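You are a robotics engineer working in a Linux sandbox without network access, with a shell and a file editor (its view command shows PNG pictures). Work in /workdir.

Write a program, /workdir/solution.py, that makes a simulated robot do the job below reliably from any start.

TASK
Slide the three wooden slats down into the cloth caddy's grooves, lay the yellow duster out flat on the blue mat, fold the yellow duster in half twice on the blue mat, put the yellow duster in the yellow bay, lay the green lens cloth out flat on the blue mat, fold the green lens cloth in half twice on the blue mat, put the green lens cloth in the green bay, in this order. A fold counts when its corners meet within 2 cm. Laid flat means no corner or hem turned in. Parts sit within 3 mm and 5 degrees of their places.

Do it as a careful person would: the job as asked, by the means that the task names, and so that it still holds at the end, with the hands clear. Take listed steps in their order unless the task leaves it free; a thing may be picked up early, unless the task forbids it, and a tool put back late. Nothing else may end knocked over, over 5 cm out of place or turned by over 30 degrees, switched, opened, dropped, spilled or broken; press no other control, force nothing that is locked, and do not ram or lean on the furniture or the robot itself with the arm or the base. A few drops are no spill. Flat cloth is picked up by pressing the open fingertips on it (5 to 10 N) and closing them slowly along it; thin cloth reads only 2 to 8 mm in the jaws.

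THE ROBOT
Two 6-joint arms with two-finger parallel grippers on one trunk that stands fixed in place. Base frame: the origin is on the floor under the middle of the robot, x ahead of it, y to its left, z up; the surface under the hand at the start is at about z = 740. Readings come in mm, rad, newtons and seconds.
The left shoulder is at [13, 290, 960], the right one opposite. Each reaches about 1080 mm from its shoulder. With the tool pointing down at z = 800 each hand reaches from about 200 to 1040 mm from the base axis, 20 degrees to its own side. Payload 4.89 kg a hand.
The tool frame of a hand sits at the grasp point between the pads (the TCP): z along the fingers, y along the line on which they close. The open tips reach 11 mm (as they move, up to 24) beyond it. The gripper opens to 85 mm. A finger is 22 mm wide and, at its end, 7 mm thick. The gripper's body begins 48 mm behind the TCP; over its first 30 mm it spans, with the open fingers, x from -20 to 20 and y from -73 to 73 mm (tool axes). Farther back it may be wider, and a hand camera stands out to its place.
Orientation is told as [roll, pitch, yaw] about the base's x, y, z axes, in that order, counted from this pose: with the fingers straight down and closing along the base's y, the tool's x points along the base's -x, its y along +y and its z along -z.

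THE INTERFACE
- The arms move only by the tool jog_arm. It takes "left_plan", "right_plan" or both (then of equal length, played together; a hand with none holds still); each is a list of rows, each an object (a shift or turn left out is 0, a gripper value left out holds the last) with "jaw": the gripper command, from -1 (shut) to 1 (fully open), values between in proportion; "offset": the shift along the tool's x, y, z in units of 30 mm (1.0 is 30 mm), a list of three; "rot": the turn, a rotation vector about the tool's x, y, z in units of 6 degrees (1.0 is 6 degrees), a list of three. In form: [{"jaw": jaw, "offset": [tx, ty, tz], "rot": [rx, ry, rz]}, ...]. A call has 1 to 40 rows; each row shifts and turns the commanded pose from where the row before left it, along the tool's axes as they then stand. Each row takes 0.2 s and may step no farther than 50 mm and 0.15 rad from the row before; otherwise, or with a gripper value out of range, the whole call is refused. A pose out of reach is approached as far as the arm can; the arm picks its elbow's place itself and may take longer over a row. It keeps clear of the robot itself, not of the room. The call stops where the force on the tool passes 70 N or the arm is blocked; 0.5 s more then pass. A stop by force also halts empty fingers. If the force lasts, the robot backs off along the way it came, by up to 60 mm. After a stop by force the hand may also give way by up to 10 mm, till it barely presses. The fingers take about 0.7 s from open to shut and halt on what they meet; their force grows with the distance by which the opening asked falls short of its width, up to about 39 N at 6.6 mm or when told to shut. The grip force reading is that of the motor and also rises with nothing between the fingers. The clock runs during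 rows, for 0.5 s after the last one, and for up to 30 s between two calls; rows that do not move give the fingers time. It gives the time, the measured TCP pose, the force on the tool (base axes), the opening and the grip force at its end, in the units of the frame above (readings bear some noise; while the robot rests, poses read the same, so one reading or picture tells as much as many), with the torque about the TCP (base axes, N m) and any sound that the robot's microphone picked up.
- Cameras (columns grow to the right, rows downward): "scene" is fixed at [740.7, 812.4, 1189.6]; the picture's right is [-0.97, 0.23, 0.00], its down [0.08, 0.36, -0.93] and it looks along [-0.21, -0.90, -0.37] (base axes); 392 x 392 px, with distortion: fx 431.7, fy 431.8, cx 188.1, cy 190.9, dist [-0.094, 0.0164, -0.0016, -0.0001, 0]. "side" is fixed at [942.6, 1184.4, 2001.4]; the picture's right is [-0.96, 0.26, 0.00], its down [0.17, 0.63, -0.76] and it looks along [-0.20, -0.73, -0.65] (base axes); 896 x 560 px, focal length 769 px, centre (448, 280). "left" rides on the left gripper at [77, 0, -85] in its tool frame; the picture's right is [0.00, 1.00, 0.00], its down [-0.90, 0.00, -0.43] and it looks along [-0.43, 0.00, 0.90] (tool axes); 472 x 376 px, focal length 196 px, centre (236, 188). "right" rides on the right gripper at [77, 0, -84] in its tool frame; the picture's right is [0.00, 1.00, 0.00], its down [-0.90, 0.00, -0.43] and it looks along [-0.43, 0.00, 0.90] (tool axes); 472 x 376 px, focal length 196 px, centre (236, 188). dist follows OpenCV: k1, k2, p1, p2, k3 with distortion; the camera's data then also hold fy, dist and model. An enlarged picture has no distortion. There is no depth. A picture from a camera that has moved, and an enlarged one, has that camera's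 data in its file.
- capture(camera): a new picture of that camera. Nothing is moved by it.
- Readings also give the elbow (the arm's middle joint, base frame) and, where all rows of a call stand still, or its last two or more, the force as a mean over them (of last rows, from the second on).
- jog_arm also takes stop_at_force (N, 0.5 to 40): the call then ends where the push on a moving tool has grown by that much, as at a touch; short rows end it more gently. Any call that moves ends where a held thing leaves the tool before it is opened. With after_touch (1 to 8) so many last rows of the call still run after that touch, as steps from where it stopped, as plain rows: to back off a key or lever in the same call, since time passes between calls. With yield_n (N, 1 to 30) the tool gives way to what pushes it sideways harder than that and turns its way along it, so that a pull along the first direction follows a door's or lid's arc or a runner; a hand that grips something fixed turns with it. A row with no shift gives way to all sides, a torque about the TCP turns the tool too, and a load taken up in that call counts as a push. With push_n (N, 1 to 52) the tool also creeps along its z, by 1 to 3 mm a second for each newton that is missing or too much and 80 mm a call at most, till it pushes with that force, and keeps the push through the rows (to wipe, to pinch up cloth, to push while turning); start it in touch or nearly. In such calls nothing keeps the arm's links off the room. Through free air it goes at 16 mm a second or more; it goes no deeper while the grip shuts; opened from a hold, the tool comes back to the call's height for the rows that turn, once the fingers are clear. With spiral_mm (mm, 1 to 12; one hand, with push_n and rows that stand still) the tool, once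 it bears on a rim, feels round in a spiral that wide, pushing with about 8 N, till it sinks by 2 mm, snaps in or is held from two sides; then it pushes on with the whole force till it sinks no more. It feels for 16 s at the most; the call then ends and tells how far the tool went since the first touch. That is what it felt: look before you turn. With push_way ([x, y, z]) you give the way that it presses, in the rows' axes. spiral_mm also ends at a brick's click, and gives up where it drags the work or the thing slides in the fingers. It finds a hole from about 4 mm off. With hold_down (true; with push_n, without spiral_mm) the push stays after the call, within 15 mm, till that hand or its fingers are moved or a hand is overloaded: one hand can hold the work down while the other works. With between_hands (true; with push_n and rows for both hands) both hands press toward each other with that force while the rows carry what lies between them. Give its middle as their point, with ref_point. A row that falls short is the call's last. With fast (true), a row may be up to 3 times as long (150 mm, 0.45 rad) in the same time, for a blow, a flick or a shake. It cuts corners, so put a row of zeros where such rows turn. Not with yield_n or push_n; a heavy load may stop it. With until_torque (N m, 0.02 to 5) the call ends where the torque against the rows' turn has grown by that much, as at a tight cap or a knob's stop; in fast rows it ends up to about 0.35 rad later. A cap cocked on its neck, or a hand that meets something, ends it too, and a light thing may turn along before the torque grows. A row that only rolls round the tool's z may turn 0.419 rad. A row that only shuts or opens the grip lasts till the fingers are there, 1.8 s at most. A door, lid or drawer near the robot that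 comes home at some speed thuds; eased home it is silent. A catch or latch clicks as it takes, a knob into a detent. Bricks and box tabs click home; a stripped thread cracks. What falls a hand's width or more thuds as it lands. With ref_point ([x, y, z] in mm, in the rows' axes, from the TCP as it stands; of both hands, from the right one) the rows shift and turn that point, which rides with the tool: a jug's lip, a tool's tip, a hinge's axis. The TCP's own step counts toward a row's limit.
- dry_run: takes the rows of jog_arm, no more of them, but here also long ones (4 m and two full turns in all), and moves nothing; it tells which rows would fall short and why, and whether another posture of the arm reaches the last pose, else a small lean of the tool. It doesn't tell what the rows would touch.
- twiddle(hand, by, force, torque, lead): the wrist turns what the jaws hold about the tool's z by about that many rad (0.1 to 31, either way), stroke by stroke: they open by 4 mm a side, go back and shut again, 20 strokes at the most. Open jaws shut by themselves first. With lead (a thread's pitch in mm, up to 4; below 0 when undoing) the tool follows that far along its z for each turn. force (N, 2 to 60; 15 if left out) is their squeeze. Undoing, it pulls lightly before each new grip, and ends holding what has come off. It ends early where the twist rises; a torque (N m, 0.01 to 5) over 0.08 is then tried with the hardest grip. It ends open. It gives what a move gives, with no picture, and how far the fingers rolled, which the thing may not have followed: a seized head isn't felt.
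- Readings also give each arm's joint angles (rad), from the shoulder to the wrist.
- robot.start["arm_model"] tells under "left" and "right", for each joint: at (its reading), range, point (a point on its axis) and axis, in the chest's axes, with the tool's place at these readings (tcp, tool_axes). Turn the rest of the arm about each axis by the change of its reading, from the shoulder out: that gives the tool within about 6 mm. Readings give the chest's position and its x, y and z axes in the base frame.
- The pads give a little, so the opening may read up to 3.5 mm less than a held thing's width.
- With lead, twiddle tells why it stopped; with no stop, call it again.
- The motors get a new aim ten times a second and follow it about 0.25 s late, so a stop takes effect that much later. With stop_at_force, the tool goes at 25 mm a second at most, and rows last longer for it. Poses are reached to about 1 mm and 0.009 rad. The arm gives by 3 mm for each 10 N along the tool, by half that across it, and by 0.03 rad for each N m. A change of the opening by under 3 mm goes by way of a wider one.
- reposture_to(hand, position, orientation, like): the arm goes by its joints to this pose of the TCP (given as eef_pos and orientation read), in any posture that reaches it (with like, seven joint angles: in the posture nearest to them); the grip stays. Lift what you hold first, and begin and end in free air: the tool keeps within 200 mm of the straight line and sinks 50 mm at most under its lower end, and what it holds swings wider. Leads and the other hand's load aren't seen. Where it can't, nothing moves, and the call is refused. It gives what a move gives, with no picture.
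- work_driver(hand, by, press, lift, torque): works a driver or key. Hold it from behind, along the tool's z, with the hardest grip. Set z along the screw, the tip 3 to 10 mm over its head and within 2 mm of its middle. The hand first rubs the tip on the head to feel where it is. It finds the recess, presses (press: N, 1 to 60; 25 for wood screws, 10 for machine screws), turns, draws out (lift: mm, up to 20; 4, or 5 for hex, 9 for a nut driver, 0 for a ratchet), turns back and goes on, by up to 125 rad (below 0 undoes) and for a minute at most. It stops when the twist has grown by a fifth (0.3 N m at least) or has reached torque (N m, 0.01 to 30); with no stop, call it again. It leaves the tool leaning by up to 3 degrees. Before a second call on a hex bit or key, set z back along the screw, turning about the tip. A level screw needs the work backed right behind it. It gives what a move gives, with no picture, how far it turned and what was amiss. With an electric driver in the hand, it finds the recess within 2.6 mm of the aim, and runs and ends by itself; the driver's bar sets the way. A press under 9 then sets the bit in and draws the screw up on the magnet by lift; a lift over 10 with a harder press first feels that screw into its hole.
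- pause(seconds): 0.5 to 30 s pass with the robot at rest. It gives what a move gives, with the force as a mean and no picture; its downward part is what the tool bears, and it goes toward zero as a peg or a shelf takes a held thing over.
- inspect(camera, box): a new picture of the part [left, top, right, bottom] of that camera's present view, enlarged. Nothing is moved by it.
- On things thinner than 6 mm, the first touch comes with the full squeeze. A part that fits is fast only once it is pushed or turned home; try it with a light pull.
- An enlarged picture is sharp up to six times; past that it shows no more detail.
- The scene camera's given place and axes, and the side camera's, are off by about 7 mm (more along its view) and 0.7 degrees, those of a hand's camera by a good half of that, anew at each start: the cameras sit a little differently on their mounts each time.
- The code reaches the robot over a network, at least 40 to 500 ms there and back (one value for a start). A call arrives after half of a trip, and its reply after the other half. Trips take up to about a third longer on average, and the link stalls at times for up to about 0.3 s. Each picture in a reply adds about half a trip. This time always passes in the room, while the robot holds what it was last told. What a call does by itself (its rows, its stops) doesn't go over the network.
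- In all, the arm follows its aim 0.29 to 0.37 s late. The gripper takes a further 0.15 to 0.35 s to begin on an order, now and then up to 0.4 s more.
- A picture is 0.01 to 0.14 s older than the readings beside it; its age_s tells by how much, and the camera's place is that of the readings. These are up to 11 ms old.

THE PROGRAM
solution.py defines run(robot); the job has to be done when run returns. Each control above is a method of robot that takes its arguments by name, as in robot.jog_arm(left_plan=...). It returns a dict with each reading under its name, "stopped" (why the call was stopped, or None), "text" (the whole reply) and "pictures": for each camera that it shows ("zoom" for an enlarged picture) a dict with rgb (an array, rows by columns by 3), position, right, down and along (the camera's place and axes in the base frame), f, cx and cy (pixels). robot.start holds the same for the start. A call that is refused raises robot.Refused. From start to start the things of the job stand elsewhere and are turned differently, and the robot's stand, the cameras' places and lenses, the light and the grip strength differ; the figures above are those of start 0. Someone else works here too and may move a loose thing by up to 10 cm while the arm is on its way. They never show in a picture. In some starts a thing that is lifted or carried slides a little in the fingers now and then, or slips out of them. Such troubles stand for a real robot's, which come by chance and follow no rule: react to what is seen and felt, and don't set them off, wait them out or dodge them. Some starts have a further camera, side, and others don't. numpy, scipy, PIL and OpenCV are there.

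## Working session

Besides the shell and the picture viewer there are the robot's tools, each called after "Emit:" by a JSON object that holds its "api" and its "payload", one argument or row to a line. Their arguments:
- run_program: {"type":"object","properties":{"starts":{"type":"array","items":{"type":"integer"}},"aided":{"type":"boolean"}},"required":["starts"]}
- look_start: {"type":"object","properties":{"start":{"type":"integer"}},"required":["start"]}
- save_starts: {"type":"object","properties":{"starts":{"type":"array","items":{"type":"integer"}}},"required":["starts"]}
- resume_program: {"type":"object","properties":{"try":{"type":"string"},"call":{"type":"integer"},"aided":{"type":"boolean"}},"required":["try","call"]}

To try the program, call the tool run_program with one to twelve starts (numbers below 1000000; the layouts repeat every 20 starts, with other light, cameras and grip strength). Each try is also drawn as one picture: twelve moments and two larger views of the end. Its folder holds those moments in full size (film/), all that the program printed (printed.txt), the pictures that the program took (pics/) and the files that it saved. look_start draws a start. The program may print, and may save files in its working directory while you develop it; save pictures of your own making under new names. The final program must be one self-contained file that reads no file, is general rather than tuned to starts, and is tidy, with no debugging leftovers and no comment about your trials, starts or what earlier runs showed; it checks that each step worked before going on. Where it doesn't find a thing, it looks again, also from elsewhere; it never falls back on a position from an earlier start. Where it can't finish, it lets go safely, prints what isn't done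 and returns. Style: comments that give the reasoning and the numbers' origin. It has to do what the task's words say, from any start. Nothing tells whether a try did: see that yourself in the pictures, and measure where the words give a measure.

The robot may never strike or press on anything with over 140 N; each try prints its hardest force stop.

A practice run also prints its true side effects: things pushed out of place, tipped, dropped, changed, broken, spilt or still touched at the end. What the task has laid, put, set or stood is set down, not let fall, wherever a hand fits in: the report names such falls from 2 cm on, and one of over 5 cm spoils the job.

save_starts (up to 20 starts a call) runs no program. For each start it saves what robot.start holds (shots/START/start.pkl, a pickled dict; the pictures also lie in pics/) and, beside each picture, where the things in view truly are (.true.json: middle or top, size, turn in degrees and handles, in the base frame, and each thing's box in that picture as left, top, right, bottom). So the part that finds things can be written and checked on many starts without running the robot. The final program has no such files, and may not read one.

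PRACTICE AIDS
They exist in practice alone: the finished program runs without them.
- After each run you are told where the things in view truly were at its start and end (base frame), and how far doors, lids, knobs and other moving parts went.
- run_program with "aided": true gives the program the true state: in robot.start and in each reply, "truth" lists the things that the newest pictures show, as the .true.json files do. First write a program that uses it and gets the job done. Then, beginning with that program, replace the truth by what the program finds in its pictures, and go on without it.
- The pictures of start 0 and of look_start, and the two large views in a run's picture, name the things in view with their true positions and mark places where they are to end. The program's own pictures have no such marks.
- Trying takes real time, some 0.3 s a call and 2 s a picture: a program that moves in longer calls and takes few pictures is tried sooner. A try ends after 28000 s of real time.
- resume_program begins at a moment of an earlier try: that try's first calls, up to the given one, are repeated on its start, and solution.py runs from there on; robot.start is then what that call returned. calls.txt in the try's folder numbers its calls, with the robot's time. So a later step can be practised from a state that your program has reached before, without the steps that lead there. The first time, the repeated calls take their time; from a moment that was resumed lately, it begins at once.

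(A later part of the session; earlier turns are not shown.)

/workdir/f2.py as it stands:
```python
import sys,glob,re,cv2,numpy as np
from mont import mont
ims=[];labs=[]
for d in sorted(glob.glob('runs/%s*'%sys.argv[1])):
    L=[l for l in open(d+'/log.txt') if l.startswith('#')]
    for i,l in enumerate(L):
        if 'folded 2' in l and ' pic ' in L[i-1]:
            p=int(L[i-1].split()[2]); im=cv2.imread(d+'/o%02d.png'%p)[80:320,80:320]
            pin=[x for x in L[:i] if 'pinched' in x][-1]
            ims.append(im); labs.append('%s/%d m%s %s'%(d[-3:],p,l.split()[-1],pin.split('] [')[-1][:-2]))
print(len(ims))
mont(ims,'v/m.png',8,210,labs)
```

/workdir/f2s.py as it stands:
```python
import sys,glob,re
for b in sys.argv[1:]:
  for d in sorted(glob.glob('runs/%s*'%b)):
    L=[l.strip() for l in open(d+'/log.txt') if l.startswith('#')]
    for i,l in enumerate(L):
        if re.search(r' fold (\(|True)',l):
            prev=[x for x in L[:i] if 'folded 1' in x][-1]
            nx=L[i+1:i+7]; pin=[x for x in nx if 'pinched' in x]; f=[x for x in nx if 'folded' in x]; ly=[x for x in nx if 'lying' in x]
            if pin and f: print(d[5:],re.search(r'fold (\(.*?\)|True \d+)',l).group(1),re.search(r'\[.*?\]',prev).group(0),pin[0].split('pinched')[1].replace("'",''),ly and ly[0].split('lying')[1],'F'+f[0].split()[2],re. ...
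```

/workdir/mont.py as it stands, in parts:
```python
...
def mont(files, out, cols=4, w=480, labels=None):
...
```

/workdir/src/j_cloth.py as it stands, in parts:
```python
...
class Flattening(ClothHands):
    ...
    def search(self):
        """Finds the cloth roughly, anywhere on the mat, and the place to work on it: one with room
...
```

View /workdir/v/m.png

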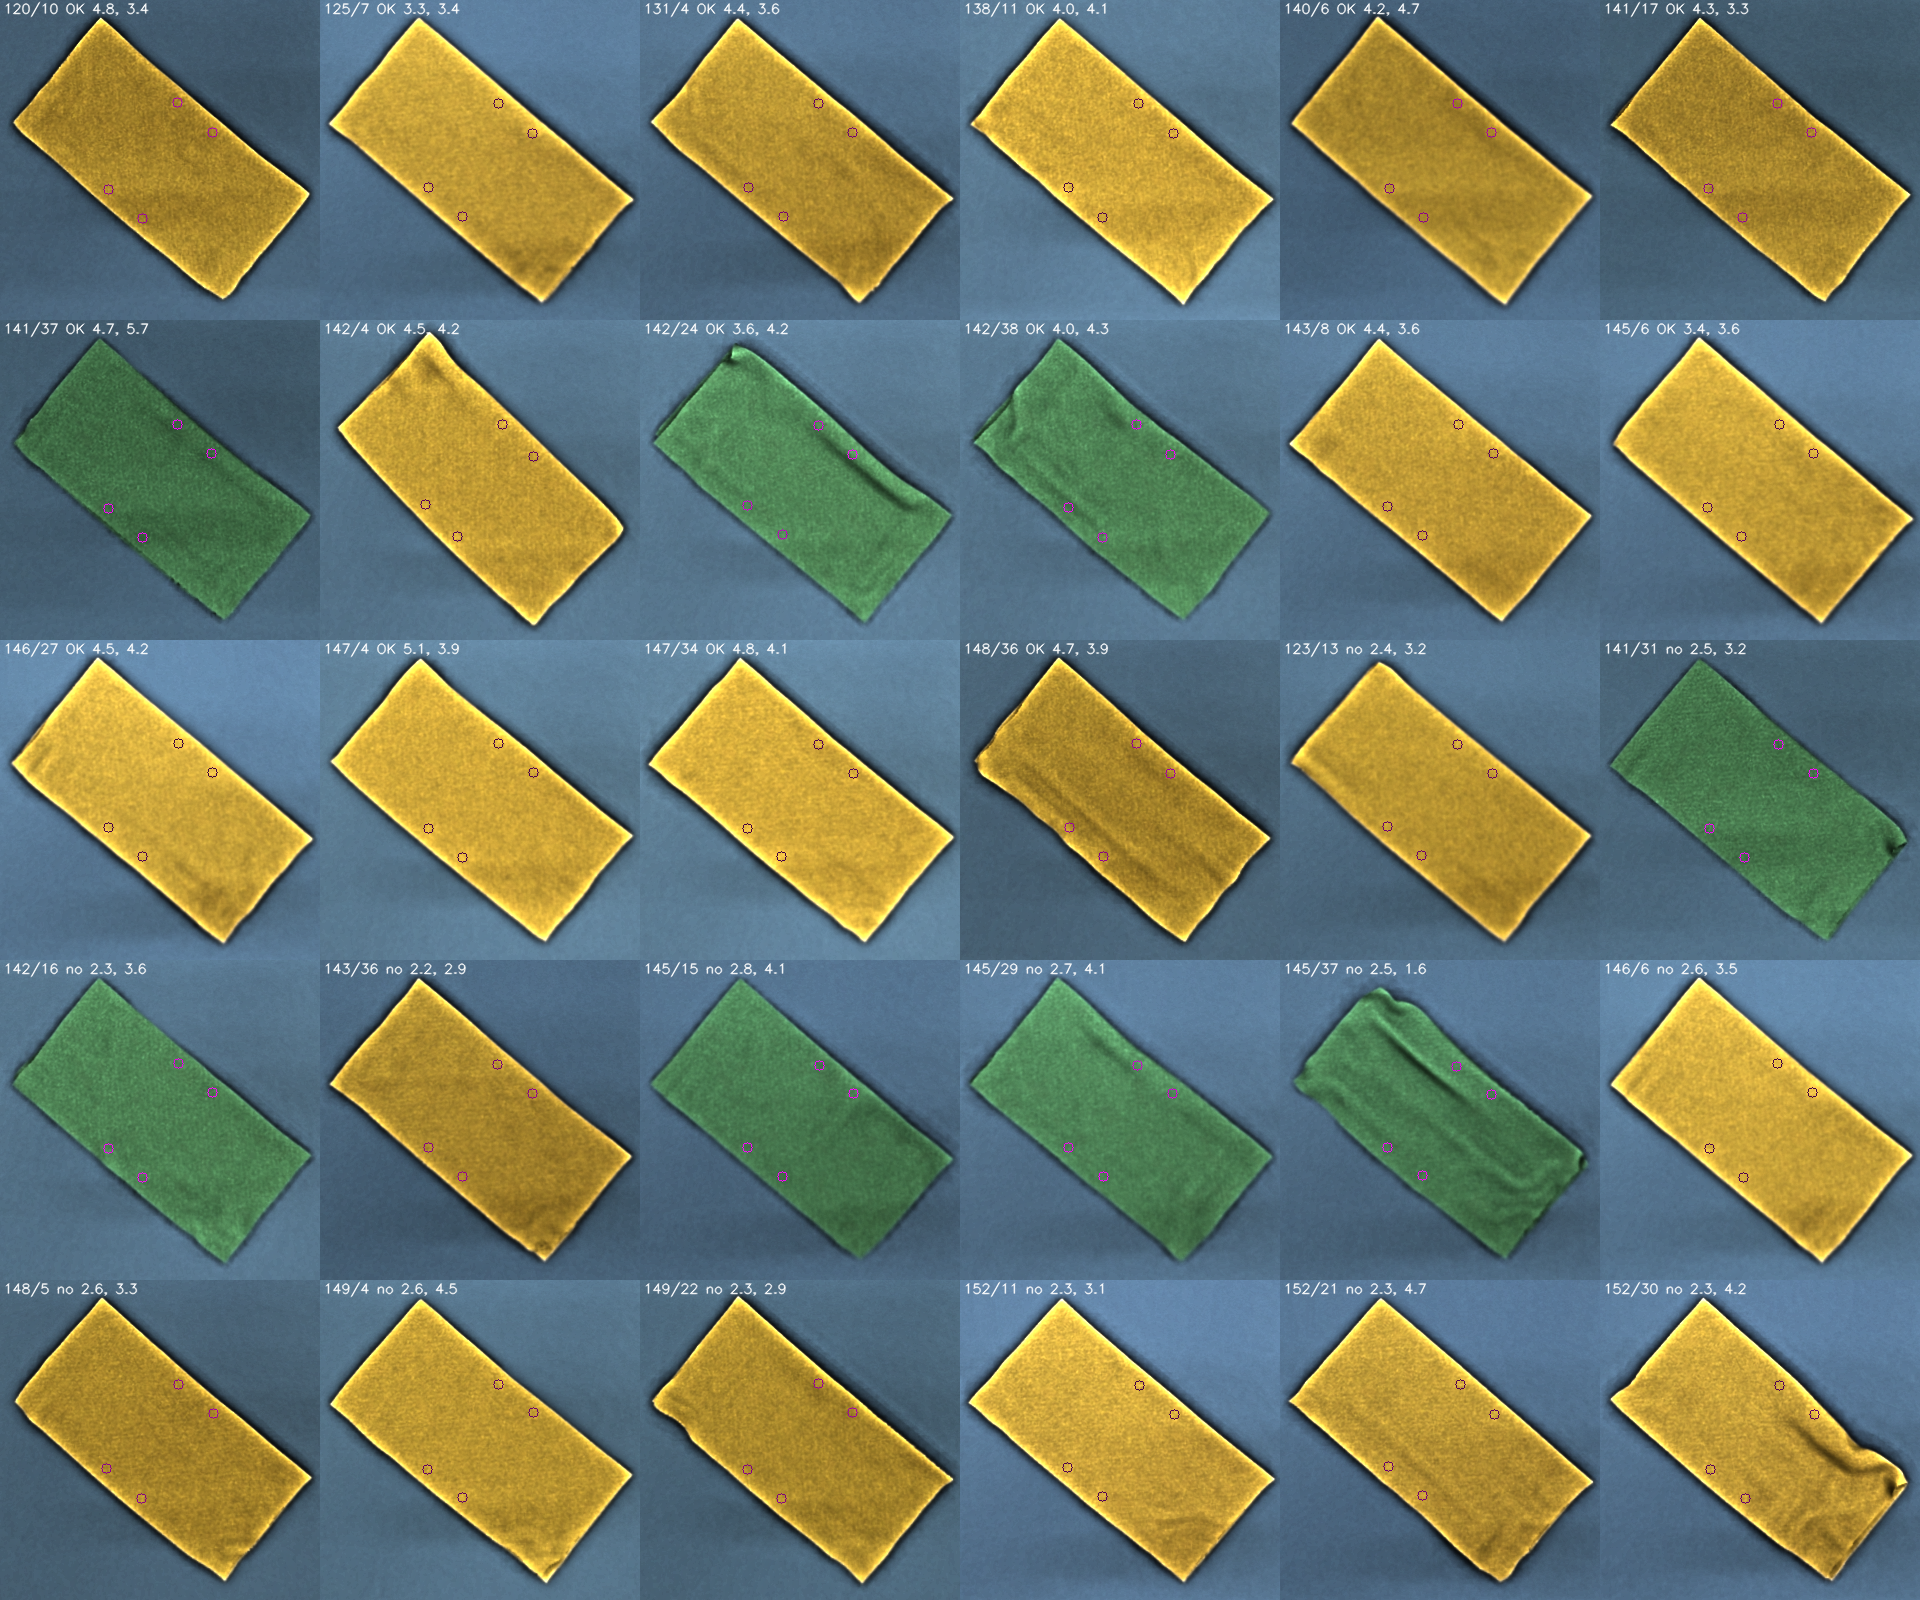

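```bash
cd /workdir; python3 f2.py 034; python3 f2s.py 034; cat src/d_arms.py | sed -n 1,169p
```

```text
35
034_start172 True 10 [136.3 278.6 136.3 273.1]  [right, left] [4.1, 3.4] [4.1, 3.4]  0.0 4.1 F2 [137.6 152.3 136.7 136. ] 32
034_start172 True 10 [135.9 274.2 135.9 270.1]  [right, left] [3.6, 5.9] [3.6, 4.7]  0.0 3.6 F2 [135.2 162.2 146.7 132.4] 55
034_start172 True 10 [137.4 275.6 134.7 277. ]  [right, left] [4.2, 3.1] [3.9, 3.1]  0.0 4.4 F2 [143.  146.3 136.2 136.7] 23
034_start172 True 10 [136.3 280.7 133.5 272.6]  [right, left] [4.9, 3.3] [4.1, 3.3]  0.0 4.1 F2 [140.  157.1 141.  140.2] 42
034_start173 True 6 [130.6 272.8 136.1 275.5]  [right, left] [3.7, 3.2] [3.7, 3.2]  0.0 3.7 F2 [156.1 146.  132.1 133.4] 44
034_start173 True 6 [135.6 276.1 135.6 276.1]  [right, left] [5.4, 4.7] [5.4, 4.7]  0.0 5.4 F2 [137.5 160.  148.2 136.5] 53
034_start173 True 6 [136.5 279.1 136.4 275. ]  [right, left] [4.4, 4.4] [4.4, 4.4]  0.0 4.4 F2 [136.7 160.  138.  136.8] 47
034_start173 True 6 [137.6 274.5 134.8 274.5]  [right, left] [3.4, 3.2] [3.4, 3.2]  0.0 3.4 F2 [142.2 138.2 136.6 138.2] 12
034_start174 True 10 [136.5 279.1 136.5 277.7]  [right, left] [3.9, 6.8] [3.9, 6.8]  0.0 3.9 F2 [138.9 141.4 138.7 133.1] 11
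034_start174 True 10 [136.6 277.2 136.6 274.4]  [right, left] [6.9, 3.4] [6.9, 3.8]  0.0 6.9 F2 [137.  158.7 149.8 134.8] 52
034_start174 True 10 [135.9 275.5 135.8 272.8]  [right, left] [4.6, 5.0] [4.6, 5.0]  0.0 4.6 F2 [137.2 139.9 136.5 126.3] 21
034_start175 True 6 [135.4 274.  135.4 275.3]  [right, left] [4.4, 4.0] [4.4, 4.0]  0.0 4.4 F2 [135.6 153.2 144.4 137.8] 37
034_start175 True 6 [135.9 276.8 138.7 272.6]  [right, left] [6.4, 8.4] [5.8, 8.4]  0.0 5.8 F2 [137.7 133.8 149.7 132.3] 28
034_start175 True 6 [138.7 278.2 130.4 275.7]  [right, left] [6.5, 6.8] [6.5, 6.8]  0.0 6.5 F2 [140.8 155.9 141.7 129.2] 40
034_start176 True 10 [137.2 279.1 137.2 273.6]  [right, left] [3.9, 3.6] [3.9, 3.6]  0.0 3.9 F2 [136.1 160.1 147.9 134.1] 52
034_start176 True 10 [132.2 283.1 140.8 276.1]  [right, left] [10.0, 4.6] [10.0, 3.8]  0.0 10.0 F2 [135.7 191.5 178.3 142.7] 138
034_start177 True 6 [135.2 272.7 135.2 276.8]  [right, left] [4.0, 4.1] [4.0, 4.1]  0.0 4.0 F2 [135.6 140.9 138.4 136.9] 10
034_start177 True 6 [136.6 275.5 136.5 276.8]  [right, left] [4.3, 3.2] [4.3, 3.2]  0.0 4.3 F2 [140.6 143.5 132.4 136.9] 16
034_start178 True 10 [139.9 279.5 134.3 269.9]  [right, left] [4.1, 5.1] [3.7, 4.4]  0.0 3.7 F2 [138.7 162.7 151.  138.8] 60
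034_start178 True 10 [136.7 276.7 136.7 276.7]  [right, left] [3.7, 3.5] [3.7, 3.5]  0.0 3.7 F2 [136.5 160.1 137.9 138.2] 47
034_start178 True 10 [134.6 278.1 137.4 276.7]  [right, left] [4.2, 9.5] [4.2, 9.0]  0.0 4.2 F2 [134.4 151.4 137.5 139.2] 30
034_start179 True 6 [136.4 273.  136.4 277.1]  [right, left] [3.8, 3.9] [3.8, 3.9]  0.0 3.8 F2 [136.7 162.6 144.2 133.1] 54
034_start179 True 6 [136.3 278.6 136.4 270.5]  [right, left] [3.9, 5.5] [3.9, 5.5]  0.0 3.9 F2 [140.4 144.  122.5 136.7] 32
034_start179 True 6 [136.5 275.8 136.5 273. ]  [right, left] [3.7, 3.5] [3.7, 3.5]  0.0 3.7 F2 [135.2 158.9 145.5 133.4] 48
034_start180 True 10 [135.7 275.4 135.7 276.7]  [right, left] [5.3, 3.6] [4.4, 3.6]  0.0 4.4 F2 [ 73.4 137.5 132.5 159.3] 134
034_start180 True 10 [136.  273.8 136.  276.5]  [right, left] [3.6, 3.5] [3.6, 3.5]  0.0 3.6 F2 [134.6 137.8 136.  139.2] 7
034_start181 True 6 [137.7 279.4 137.8 275.2]  [right, left] [3.6, 4.7] [3.6, 4.7]  0.0 3.6 F2 [137.7 159.4 146.5 135. ] 50
034_start181 True 6 [138.7 278.6 138.7 273. ]  [right, left] [4.2, 4.5] [4.2, 3.8]  0.0 4.2 F2 [136.5 166.9 145.9 132.9] 64
034_start181 True 6 [137.7 277.6 137.7 279. ]  [right, left] [3.7, 3.2] [3.7, 3.2]  0.0 3.7 F2 [136.2 160.7 144.5 135.3] 51
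034_start182 True 10 [137.1 279.6 137.1 275.4]  [right, left] [4.4, 7.3] [4.1, 5.4]  0.0 4.1 F2 [132.1 154.5 150.4 133.9] 46
034_start183 True 6 [133.6 272.2 136.4 279. ]  [right, left] [6.9, 3.1] [6.9, 2.8]  0.0 6.9 F2 [129.1 148.2 132.3 133.8] 28
034_start183 True 6 [136.9 273.8 131.4 275.1]  [right, left] [4.6, 4.1] [4.4, 4.1]  0.0 4.4 F2 [139.3 133.8 148.4 131.5] 26
034_start183 True 6 [137.3 276.  131.8 273.3]  [right, left] [3.9, 4.4] [3.9, 4.4]  0.0 3.9 F2 [135.2 150.8 139.9 138.3] 29
034_start183 True 6 [136.9 277.4 136.8 274.6]  [right, left] [3.5, 4.2] [3.5, 4.2]  0.0 3.5 F2 [136.5 150.5 139.3 136.7] 28
034_start183 True 6 [133.4 281.5 133.5 270.9]  [right, left] [4.5, 4.0] [4.5, 4.0]  0.0 4.5 F2 [131.3 138.3 160.8 148.5] 54


# ---------------------------------------------------------------- the arms in the room

# Link sizes in mm, from robot.start["arm_model"]; the two arms are mirror images.
ARM_FOOT = {"left": np.array([60.0, 420.0, 960.0]), "right": np.array([60.0, -420.0, 960.0])}
SIDE = {"left": 1.0, "right": -1.0}
UPPER_ARM, FOREARM, WRIST_ASIDE, WRIST_OUT, WRIST_TO_TCP = 425.0, 392.0, 134.0, 100.0, 242.0
ROLL_LIMIT = 2.85                   # the last joint ends at 2.97 rad
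ARM_ROOM = 35.0                     # kept between the arms in free moves
SAFE_Z = 900.0                      # a hand at this height passes over all that is on the table
FREE_SPEED = 240.0                  # about the most that plain rows allow


def other(hand):
    return "right" if hand == "left" else "left"


class Posture:
    """Where an arm's links are when its tool has a given pose (elbow up)."""

    def __init__(self, hand, pose):
        foot, z = ARM_FOOT[hand], pose.axes[:, 2]
        wrist = pose.p - WRIST_TO_TCP * z
        d = (wrist - foot)[:2]
        self.heading = heading(d) + SIDE[hand] * math.asin(min(WRIST_ASIDE / max(norm(d), 1.0), 1.0))
        ahead = at(way(self.heading), 0)
        left = at(left_of(ahead), 0)
        outward = SIDE[hand] * left
        link = unit(np.cross(z, left))
        knuckle = wrist - WRIST_OUT * link + (WRIST_ASIDE - 7) * outward
        forward, height = (knuckle - foot) @ ahead, knuckle[2] - foot[2]
        span = math.hypot(forward, height)
        bend = math.acos(np.clip((span ** 2 + UPPER_ARM ** 2 - FOREARM ** 2) / (2 * span * UPPER_ARM), -1, 1))
        rise = math.atan2(height, forward) + bend
        elbow = foot + UPPER_ARM * (math.cos(rise) * ahead + math.sin(rise) * UP)
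        self.roll = math.atan2(np.cross(link, pose.axes[:, 0]) @ z, -link @ pose.axes[:, 0])
        # Nearly stretched the arm follows badly; folded up, the hand meets the upper arm.
        # Lower than the shoulders, the wrist must also stay ahead of the beam that carries them.
        self.spare = min(UPPER_ARM + FOREARM - 12 - span, forward - (150 if height < 120 else 110),
                         max(min(knuckle[0], wrist[0]) - 225, min(knuckle[2], wrist[2]) - 1000))
        camera = pose.p + pose.axes @ np.array([85.0, 0.0, -100.0])
        fingers = 45 * pose.axes[:, 1]
        self.capsules = [(foot - 138 * outward, elbow - 138 * outward, 62), (elbow - 150 * outward, elbow + 10 * outward, 62),
                         (elbow, knuckle, 48), (knuckle + 15 * outward, wrist - WRIST_OUT * link, 48),
                         (wrist - (WRIST_OUT + 15) * link, wrist, 46), (wrist - 20 * z, pose.p - 95 * z, 46),
                         (camera, pose.p + pose.axes @ np.array([-45.0, 0.0, -130.0]), 30),
                         (pose.p - 65 * z - fingers, pose.p - 65 * z + fingers, 24), (pose.p - 60 * z, pose.p + 15 * z, 16)]

    def balls(self):
        s = np.linspace(0, 1, 9)[:, None]
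        return (np.concatenate([a + s * (b - a) for a, b, _ in self.capsules]),
                np.repeat([r for _, _, r in self.capsules], len(s)))

    def gap_to(self, second):
        (p, r), (q, s) = self.balls(), second.balls()
        return float(np.min(np.linalg.norm(p[:, None] - q[None], axis=2) - r[:, None] - s[None]))


class Arms(Rig):
    """Free moves that keep off the wall, the other arm and the wrist's end stop."""

    def __init__(self, robot):
        super().__init__(robot)
        self.mat = None

    def wall_gap(self, posture):
        """A wall rises some 35 mm beyond the mat's right end: the arms stay over the mat."""
        if self.mat is None:
            return math.inf
        points, radii = posture.balls()
        return float(np.min((points[:, :2] - self.mat.middle) @ self.mat.along - radii)) + self.mat.long / 2 + 10

    def can(self, hand, *poses):
        postures = [Posture(hand, pose) for pose in poses]
        return all(p.spare > 0 and abs(p.roll) < ROLL_LIMIT and self.wall_gap(p) > 0 for p in postures)

    def rest_poses(self, hand):
        places = ((430, 480, 1080), (330, 560, 1180)) if hand == "left" else (
            (430, -310, 1080), (330, -340, 1200), (720, -340, 1120))
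        poses = [Pose(p, tool_axes()) for p in places]
        return [pose for pose in poses if self.can(hand, pose)] or poses[:1]

    def best_rest(self, idle, poses):
        """Where the idle hand can wait while the other goes through these poses, and the room left."""
        postures = [Posture(other(idle), pose) for pose in poses]
        rooms = [(rest, min(Posture(idle, rest).gap_to(p) for p in postures)) for rest in self.rest_poses(idle)]
        return max(rooms, key=lambda pair: min(pair[1], 2 * ARM_ROOM))

    def route(self, hand, goal, over):
        """Up to the height `over`, across and down, rolling the way that the wrist allows and
        bowing outward where the straight way would fold the arm up too far."""
        start = self.aim[hand]
        first = start.at_height(max(start.p[2], over))
        last = goal.at_height(max(goal.p[2], over))
        middle = first.toward(last, 0.5)
        rolls = [Posture(hand, pose).roll for pose in (first, last)]
        if abs(rolls[1] - rolls[0]) > 2.0 or norm(rotvec_between(first.axes, last.axes)) > 2.0:
            middle.axes = middle.axes @ turn([0, 0, Posture(hand, middle).roll - sum(rolls) / 2])
        middle = max((middle.moved((bow, 0, 0)) for bow in (0, 60, 120)), key=lambda pose: min(
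            0, *(Posture(hand, pose.toward(end, s)).spare for end in (first, last) for s in (0, 0.5))))
        return [first, middle, last, goal]

    def route_gap(self, routes):
        paths = {h: [self.aim[h]] + routes.get(h, [self.aim[h]] * 4) for h in HANDS}
        return min(Posture("left", paths["left"][i].toward(paths["left"][i + 1], s))
                   .gap_to(Posture("right", paths["right"][i].toward(paths["right"][i + 1], s)))
                   for i in range(4) for s in (0.33, 0.67, 1.0))

    def go_home(self):
        """Each hand goes back to its own side, first the one that has more room to do so."""
        routes = {h: self.route(h, self.rest_poses(h)[0], SAFE_Z) for h in HANDS}
        for hand in sorted(HANDS, key=lambda h: -self.route_gap({h: routes[h]})):
            if self.move({hand: routes[hand]}) and self.aim[hand].p[2] > SAFE_Z - 40:
                self.reading = self.call("reposture_to", hand=hand, position=routes[hand][-1].p.tolist(),
                                         orientation=[0.0, 0.0, 0.0], like=list(self.robot.start[hand + "_joint angles"]))
                self.aim[hand] = self.measured(hand)

    def travel(self, goals, over=SAFE_Z, gaps=None, still=0, aside=False, later=()):
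        """Takes hands through free air. A hand that has no goal makes room if it is in the way, or
        if `aside` asks for that; it then also keeps clear of the other hand's `later` poses."""
        for attempt in range(3):
            routes = {h: self.route(h, g, over) for h, g in goals.items()}
            if len(goals) == 1 and (aside or self.route_gap(routes) < ARM_ROOM):
                hand, = goals
                idle = other(hand)
                routes[idle] = self.route(idle, self.best_rest(idle, routes[hand] + list(later))[0], SAFE_Z)
                if self.route_gap(routes) < ARM_ROOM:
                    self.move({idle: routes.pop(idle)}, speed=FREE_SPEED)
            elif attempt == 0 and self.route_gap(routes) < 0:
                self.go_home()
                continue
            stopped = self.move(routes, speed=FREE_SPEED, gaps=gaps, still=still)
            if not stopped or all(norm(self.aim[h].p - g.p) < 4 for h, g in goals.items()):
                return
            note("TRAVEL STOPPED", stopped)  #dev
            self.go_home()
        raise Trouble("a free move was stopped: " + stopped)

    def view_pose(self, hand, target, height, yaws=(0.0,), aslant=(0.0, 0.0)):
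        """A pose from which the point `target` is in the middle of the band that the fingers
        leave free. That middle lies 6 degrees ahead of the tool's z; the camera sits 77 mm
        behind the TCP and 85 mm above it. What is too far or too near is looked at aslant."""
        homeward = unit(ARM_FOOT[hand][:2] - target[:2])
        for slant, yaw, toward in itertools.product((0.0, 0.15, 0.3, 0.45, 0.6), yaws,
                                                    (homeward, -homeward, np.array([0.0, -SIDE[hand]]))):
            axes = tool_axes(yaw, aslant + slant * toward)
            ray = axes @ np.array([-0.105, 0.0, 1.0])
            pose = Pose(target + ray * height / ray[2] - axes @ np.array([77.0, 0.0, -85.0]), axes)
            if self.can(hand, pose):
                return pose
        return None

    def look_at(self, target, height, hands=HANDS, box=MIDDLE_BOX, **manner):
        """A view of `target` by the nearest of these hands that can get one."""
        for hand in sorted(hands, key=lambda h: norm((target - ARM_FOOT[h])[:2])):
            pose = self.view_pose(hand, target, height, **manner)
            if pose is not None:
                self.travel({hand: pose}, still=1, aside=True)
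                return self.look(hand, box)
        raise Trouble("no hand can look there")

    def clear_hands(self):
        """Lowers whatever is still held till it touches down, lets go and takes both hands away."""
        full = [h for h in HANDS if self.gap[h] == 0 and self.opening(h) > 0.6]
        if full:
            self.move({h: self.aim[h].at_height(TABLE_Z + SHUT_TIP) for h in full}, speed=25, stop_at_force=5)
            self.jaws({h: min(self.opening(h) + 20, FULL_OPEN) for h in full})
        self.go_home()
```

View /workdir/v/m.png

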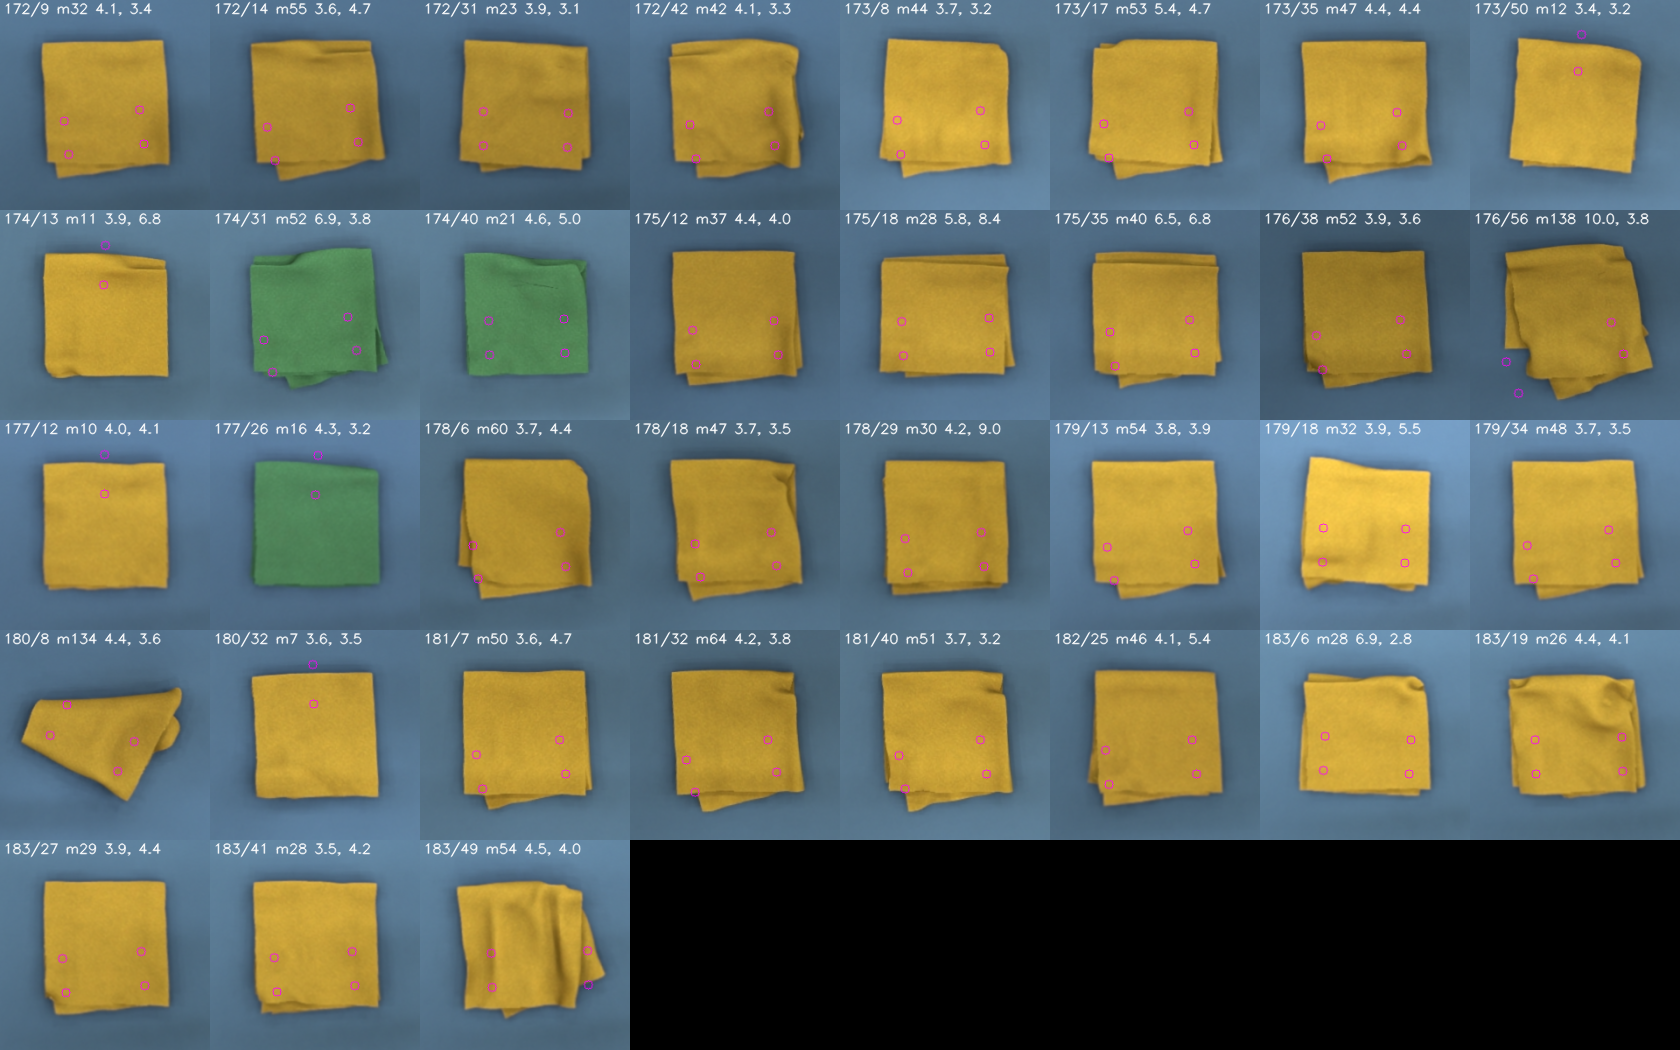

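```bash
cd /workdir; cat > t20.py <<'E'
import sys,glob,re,cv2,numpy as np
from mont import mont
ims=[]
for b in sys.argv[1:]:
  for d in sorted(glob.glob('runs/%s*'%b)):
    L=[l.strip() for l in open(d+'/log.txt') if l.startswith('#')]
    for i,l in enumerate(L):
        if re.search(r' fold (\(|True)',l):
            p=int([x for x in L[:i] if ' pic ' in x][-1].split()[2])
            nx=L[i+1:i+7]; pin=[x for x in nx if 'pinched' in x]; f=[x for x in nx if 'folded' in x]
            if not(pin and f): continue
            im=cv2.imread(d+'/o%02d_v.png'%(p+1))
            if im is None: continue
            ok='folded 2' in f[0] and int(f[0].split()[-1])<18
            ims.append((not ok,im[150:376,86:386],'%s/%d %s %s'%(d[-3:],p,'OK' if ok else 'no',pin[0].split('] [')[-1][:-1])))
ims.sort(key=lambda x:x[0])
mont([x[1] for x in ims],'v/m.png',5,390,[x[2] for x in ims])
E
python3 t20.py 029 030; sed -n 1,220p src/a_base.py
```

```text
"""Fits three slats into a caddy, then lays out, folds twice and stows two cloths.

All seeing is done with the hand cameras, which are trued up on the caddy's liners. Lengths are in
mm and angles in rad, in the base frame.
"""
import itertools
import math
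import re

import cv2
import numpy as np
from scipy import ndimage, optimize
from scipy.spatial.transform import Rotation

HANDS = ("left", "right")
DOWN = np.diag([-1.0, 1.0, -1.0])   # tool axes at orientation [0, 0, 0]
UP = np.array([0.0, 0.0, 1.0])
ROW_S = 0.2                         # a row's duration
FULL_OPEN = 85.0
SLIPPED = "left the tool"           # how the robot tells that a held thing is gone


class Trouble(Exception):
    """A step that can't be finished; the message says what is wrong."""


def unit(v):
    v = np.asarray(v, float)
    return v / max(np.linalg.norm(v), 1e-9)


def norm(v):
    return float(np.linalg.norm(v))


def at(xy, z):
    return np.array([xy[0], xy[1], z], float)


def heading(v):
    return math.atan2(v[1], v[0])


def way(angle):
    return np.array([math.cos(angle), math.sin(angle)])


def left_of(v):
    return np.array([-v[1], v[0]])


def wrap(angle, period=2 * math.pi):
    return (angle + period / 2) % period - period / 2


def turn(rotvec):
    return Rotation.from_rotvec(rotvec).as_matrix()


def rotvec_between(a, b):
    """The turn from axes a to axes b, in a's own axes."""
    return Rotation.from_matrix(a.T @ b).as_rotvec()


def tool_axes(yaw=0.0, lean=(0.0, 0.0)):
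    """Fingers down, turned by yaw; the wrist then leans over toward `lean`
    (a level vector whose length is the angle)."""
    return turn([-lean[1], lean[0], 0.0]) @ turn([0.0, 0.0, yaw]) @ DOWN


def tip_length(opening):
    """How far the fingertips reach beyond the TCP: they swing on an arc, from
    11 mm when open to 24 mm when shut (the robot's description)."""
    return 24.0 - 13.0 * (opening / FULL_OPEN) ** 2.2


SHUT_TIP = tip_length(0.0)
HALF_FINGER = 11.0
# A finger's shape, read off the hand's picture: height over the tip, half width, thickness.
FINGER_SHAPE = np.array([(0, 11, 8), (15, 11, 8), (30, 11, 8), (38, 12, 13), (45, 20, 27), (52, 20, 32), (70, 20, 45)])


def on_tips(point, axes):
    """The pose in which the shut fingertips rest at `point`; leaning, they stand on a corner."""
    return Pose(point + UP * (HALF_FINGER * abs(axes[2, 0]) + 7 * abs(axes[2, 1])) - SHUT_TIP * axes[:, 2], axes)


class Pose:
    def __init__(self, p, axes):
        self.p = np.array(p, float)
        self.axes = np.array(axes, float)

    def moved(self, shift):
        return Pose(self.p + shift, self.axes)

    def backed(self, distance):
        return self.moved(-distance * self.axes[:, 2])

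    def raised(self, dz):
        return self.moved(UP * dz)

    def at_height(self, z):
        return Pose(at(self.p, z), self.axes)

    def toward(self, other, s):
        return Pose(self.p + s * (other.p - self.p),
                    self.axes @ turn(s * rotvec_between(self.axes, other.axes)))


class Rig:
    """The robot behind absolute poses: keeps the commanded pose of each hand
    and turns paths into rows."""

    def __init__(self, robot):
        self.robot = robot
        self.reading = robot.start
        self.aim = {h: self.measured(h) for h in HANDS}
        self.gap = dict.fromkeys(HANDS, FULL_OPEN)
        self.row = 0                # the row in which the last stopped move ended
        self.mount = {h: np.zeros(6) for h in HANDS}
        self.balance = {h: np.ones(3) for h in HANDS}

    def call(self, control, **arguments):
        try:
            return getattr(self.robot, control)(**arguments)
        except self.robot.Refused as refusal:
            self.aim = {h: self.measured(h) for h in HANDS}
            raise Trouble(f"{control} was refused: {refusal}") from None

    def measured(self, hand):
        r = self.reading
        return Pose(r[hand + "_eef_pos"],
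                    Rotation.from_euler("xyz", r[hand + "_orientation"]).as_matrix() @ DOWN)

    def opening(self, hand):
        return self.reading[hand + "_opening"]

    def force(self, hand):
        r = self.reading
        return np.array(r.get(hand + "_mean force", r[hand + "_wrist_force"]), float)

    def play(self, poses, gaps=None, **options):
        """Runs through one pose (and jaw gap) per row and hand. Returns why it stopped, or None."""
        gaps = gaps or {}
        count = max(len(v) for v in list(poses.values()) + list(gaps.values()))
        for first in range(0, count, 40):
            plans = {}
            for hand in set(poses) | set(gaps):
                rows = []
                for i in range(first, min(first + 40, count)):
                    row, now = {}, self.aim[hand]
                    if hand in poses:
                        nxt = poses[hand][min(i, len(poses[hand]) - 1)]
                        row["offset"] = (now.axes.T @ (nxt.p - now.p) / 30.0).tolist()
                        row["rot"] = (rotvec_between(now.axes, nxt.axes) / math.radians(6)).tolist()
                        self.aim[hand] = nxt
                    if hand in gaps:
                        self.gap[hand] = gaps[hand][min(i, len(gaps[hand]) - 1)]
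                        row["jaw"] = float(np.clip(2 * self.gap[hand] / FULL_OPEN - 1, -1, 1))
                    rows.append(row)
                plans[hand + "_plan"] = rows
            self.reading = self.call("jog_arm", **plans, **options)
            trace(self, plans, options)  #dev
            stopped = self.reading["stopped"]
            if not stopped and "out of reach" in self.reading["text"]:
                stopped = "a pose was out of reach"
            if stopped or "push_n" in options:
                self.aim.update({h: self.measured(h) for h in set(poses) | set(gaps)})
            if stopped:
                row = re.search(r"stopped in row (\d+)", self.reading["text"])
                self.row = first + (int(row.group(1)) if row else len(rows)) - 1
                self.gap.update({h: g[min(self.row, len(g) - 1)] for h, g in gaps.items()})
                return stopped
        return None

    def move(self, goals, speed=200.0, gaps=None, still=0, **options):
        """Each hand in `goals` goes through its list of poses, the hands keeping in step.
        The last rows slow down, since the arm misses its aim in proportion to its speed.
        If a held thing slips, the move goes on; the opening tells of it afterward."""
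        paths = {h: [self.aim[h]] + (g if isinstance(g, list) else [g]) for h, g in goals.items()}
        legs = len(next(iter(paths.values()))) - 1
        step = min(speed * ROW_S, 48.0)     # a row may go 50 mm and turn 0.15 rad
        cost = [max(max(norm(p[i + 1].p - p[i].p) / step,
                        norm(rotvec_between(p[i].axes, p[i + 1].axes)) / 0.145, 1e-6)
                    for p in paths.values()) for i in range(legs)]
        marks = np.concatenate([[0.0], np.cumsum(cost)])
        ease = [0.4, 0.15] if step > 12 else []
        steps = np.array([1.0] * max(1, math.ceil(marks[-1] - sum(ease))) + ease)
        along = np.interp(np.cumsum(steps) / steps.sum() * marks[-1], marks, np.arange(legs + 1))
        legs_at = np.minimum(along.astype(int), legs - 1)
        poses = {h: [p[k].toward(p[k + 1], s - k) for k, s in zip(legs_at, along)] + [p[-1]] * still
                 for h, p in paths.items()}
        stopped = self.play(poses, {h: [g] for h, g in (gaps or {}).items()}, **options)
        if stopped and SLIPPED in stopped:
            return self.move({h: p[min(self.row, len(p) - 1):] for h, p in poses.items()}, speed, gaps, **options)
        return stopped

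    def jaws(self, gaps):
        return self.play({}, {h: [g] for h, g in gaps.items()})

    def settle(self, goals, within=1.0, tries=3):
        """Takes out what the hands are off by, in free air."""
        for _ in range(tries):
            off = [h for h, g in goals.items()
                   if norm(self.measured(h).p - g.p) > within
                   or norm(rotvec_between(self.measured(h).axes, g.axes)) > 0.005 * within]
            if not off:
                return
            for h in off:
                self.aim[h] = self.measured(h)
            self.move({h: goals[h] for h in off}, speed=40)

    def look(self, hand, box=None, fingers=False):
        """A picture of that hand's camera: the part `box` enlarged, or the whole width of it,
        with or without the rows that show the fingers."""
        if box is None:
            picture = self.call("capture", camera=hand)["pictures"][hand]
        else:
            picture = self.call("inspect", camera=hand, box=list(box))["pictures"]["zoom"]
        return View(picture, self.mount[hand], box is None and not fingers, self.balance[hand])
```

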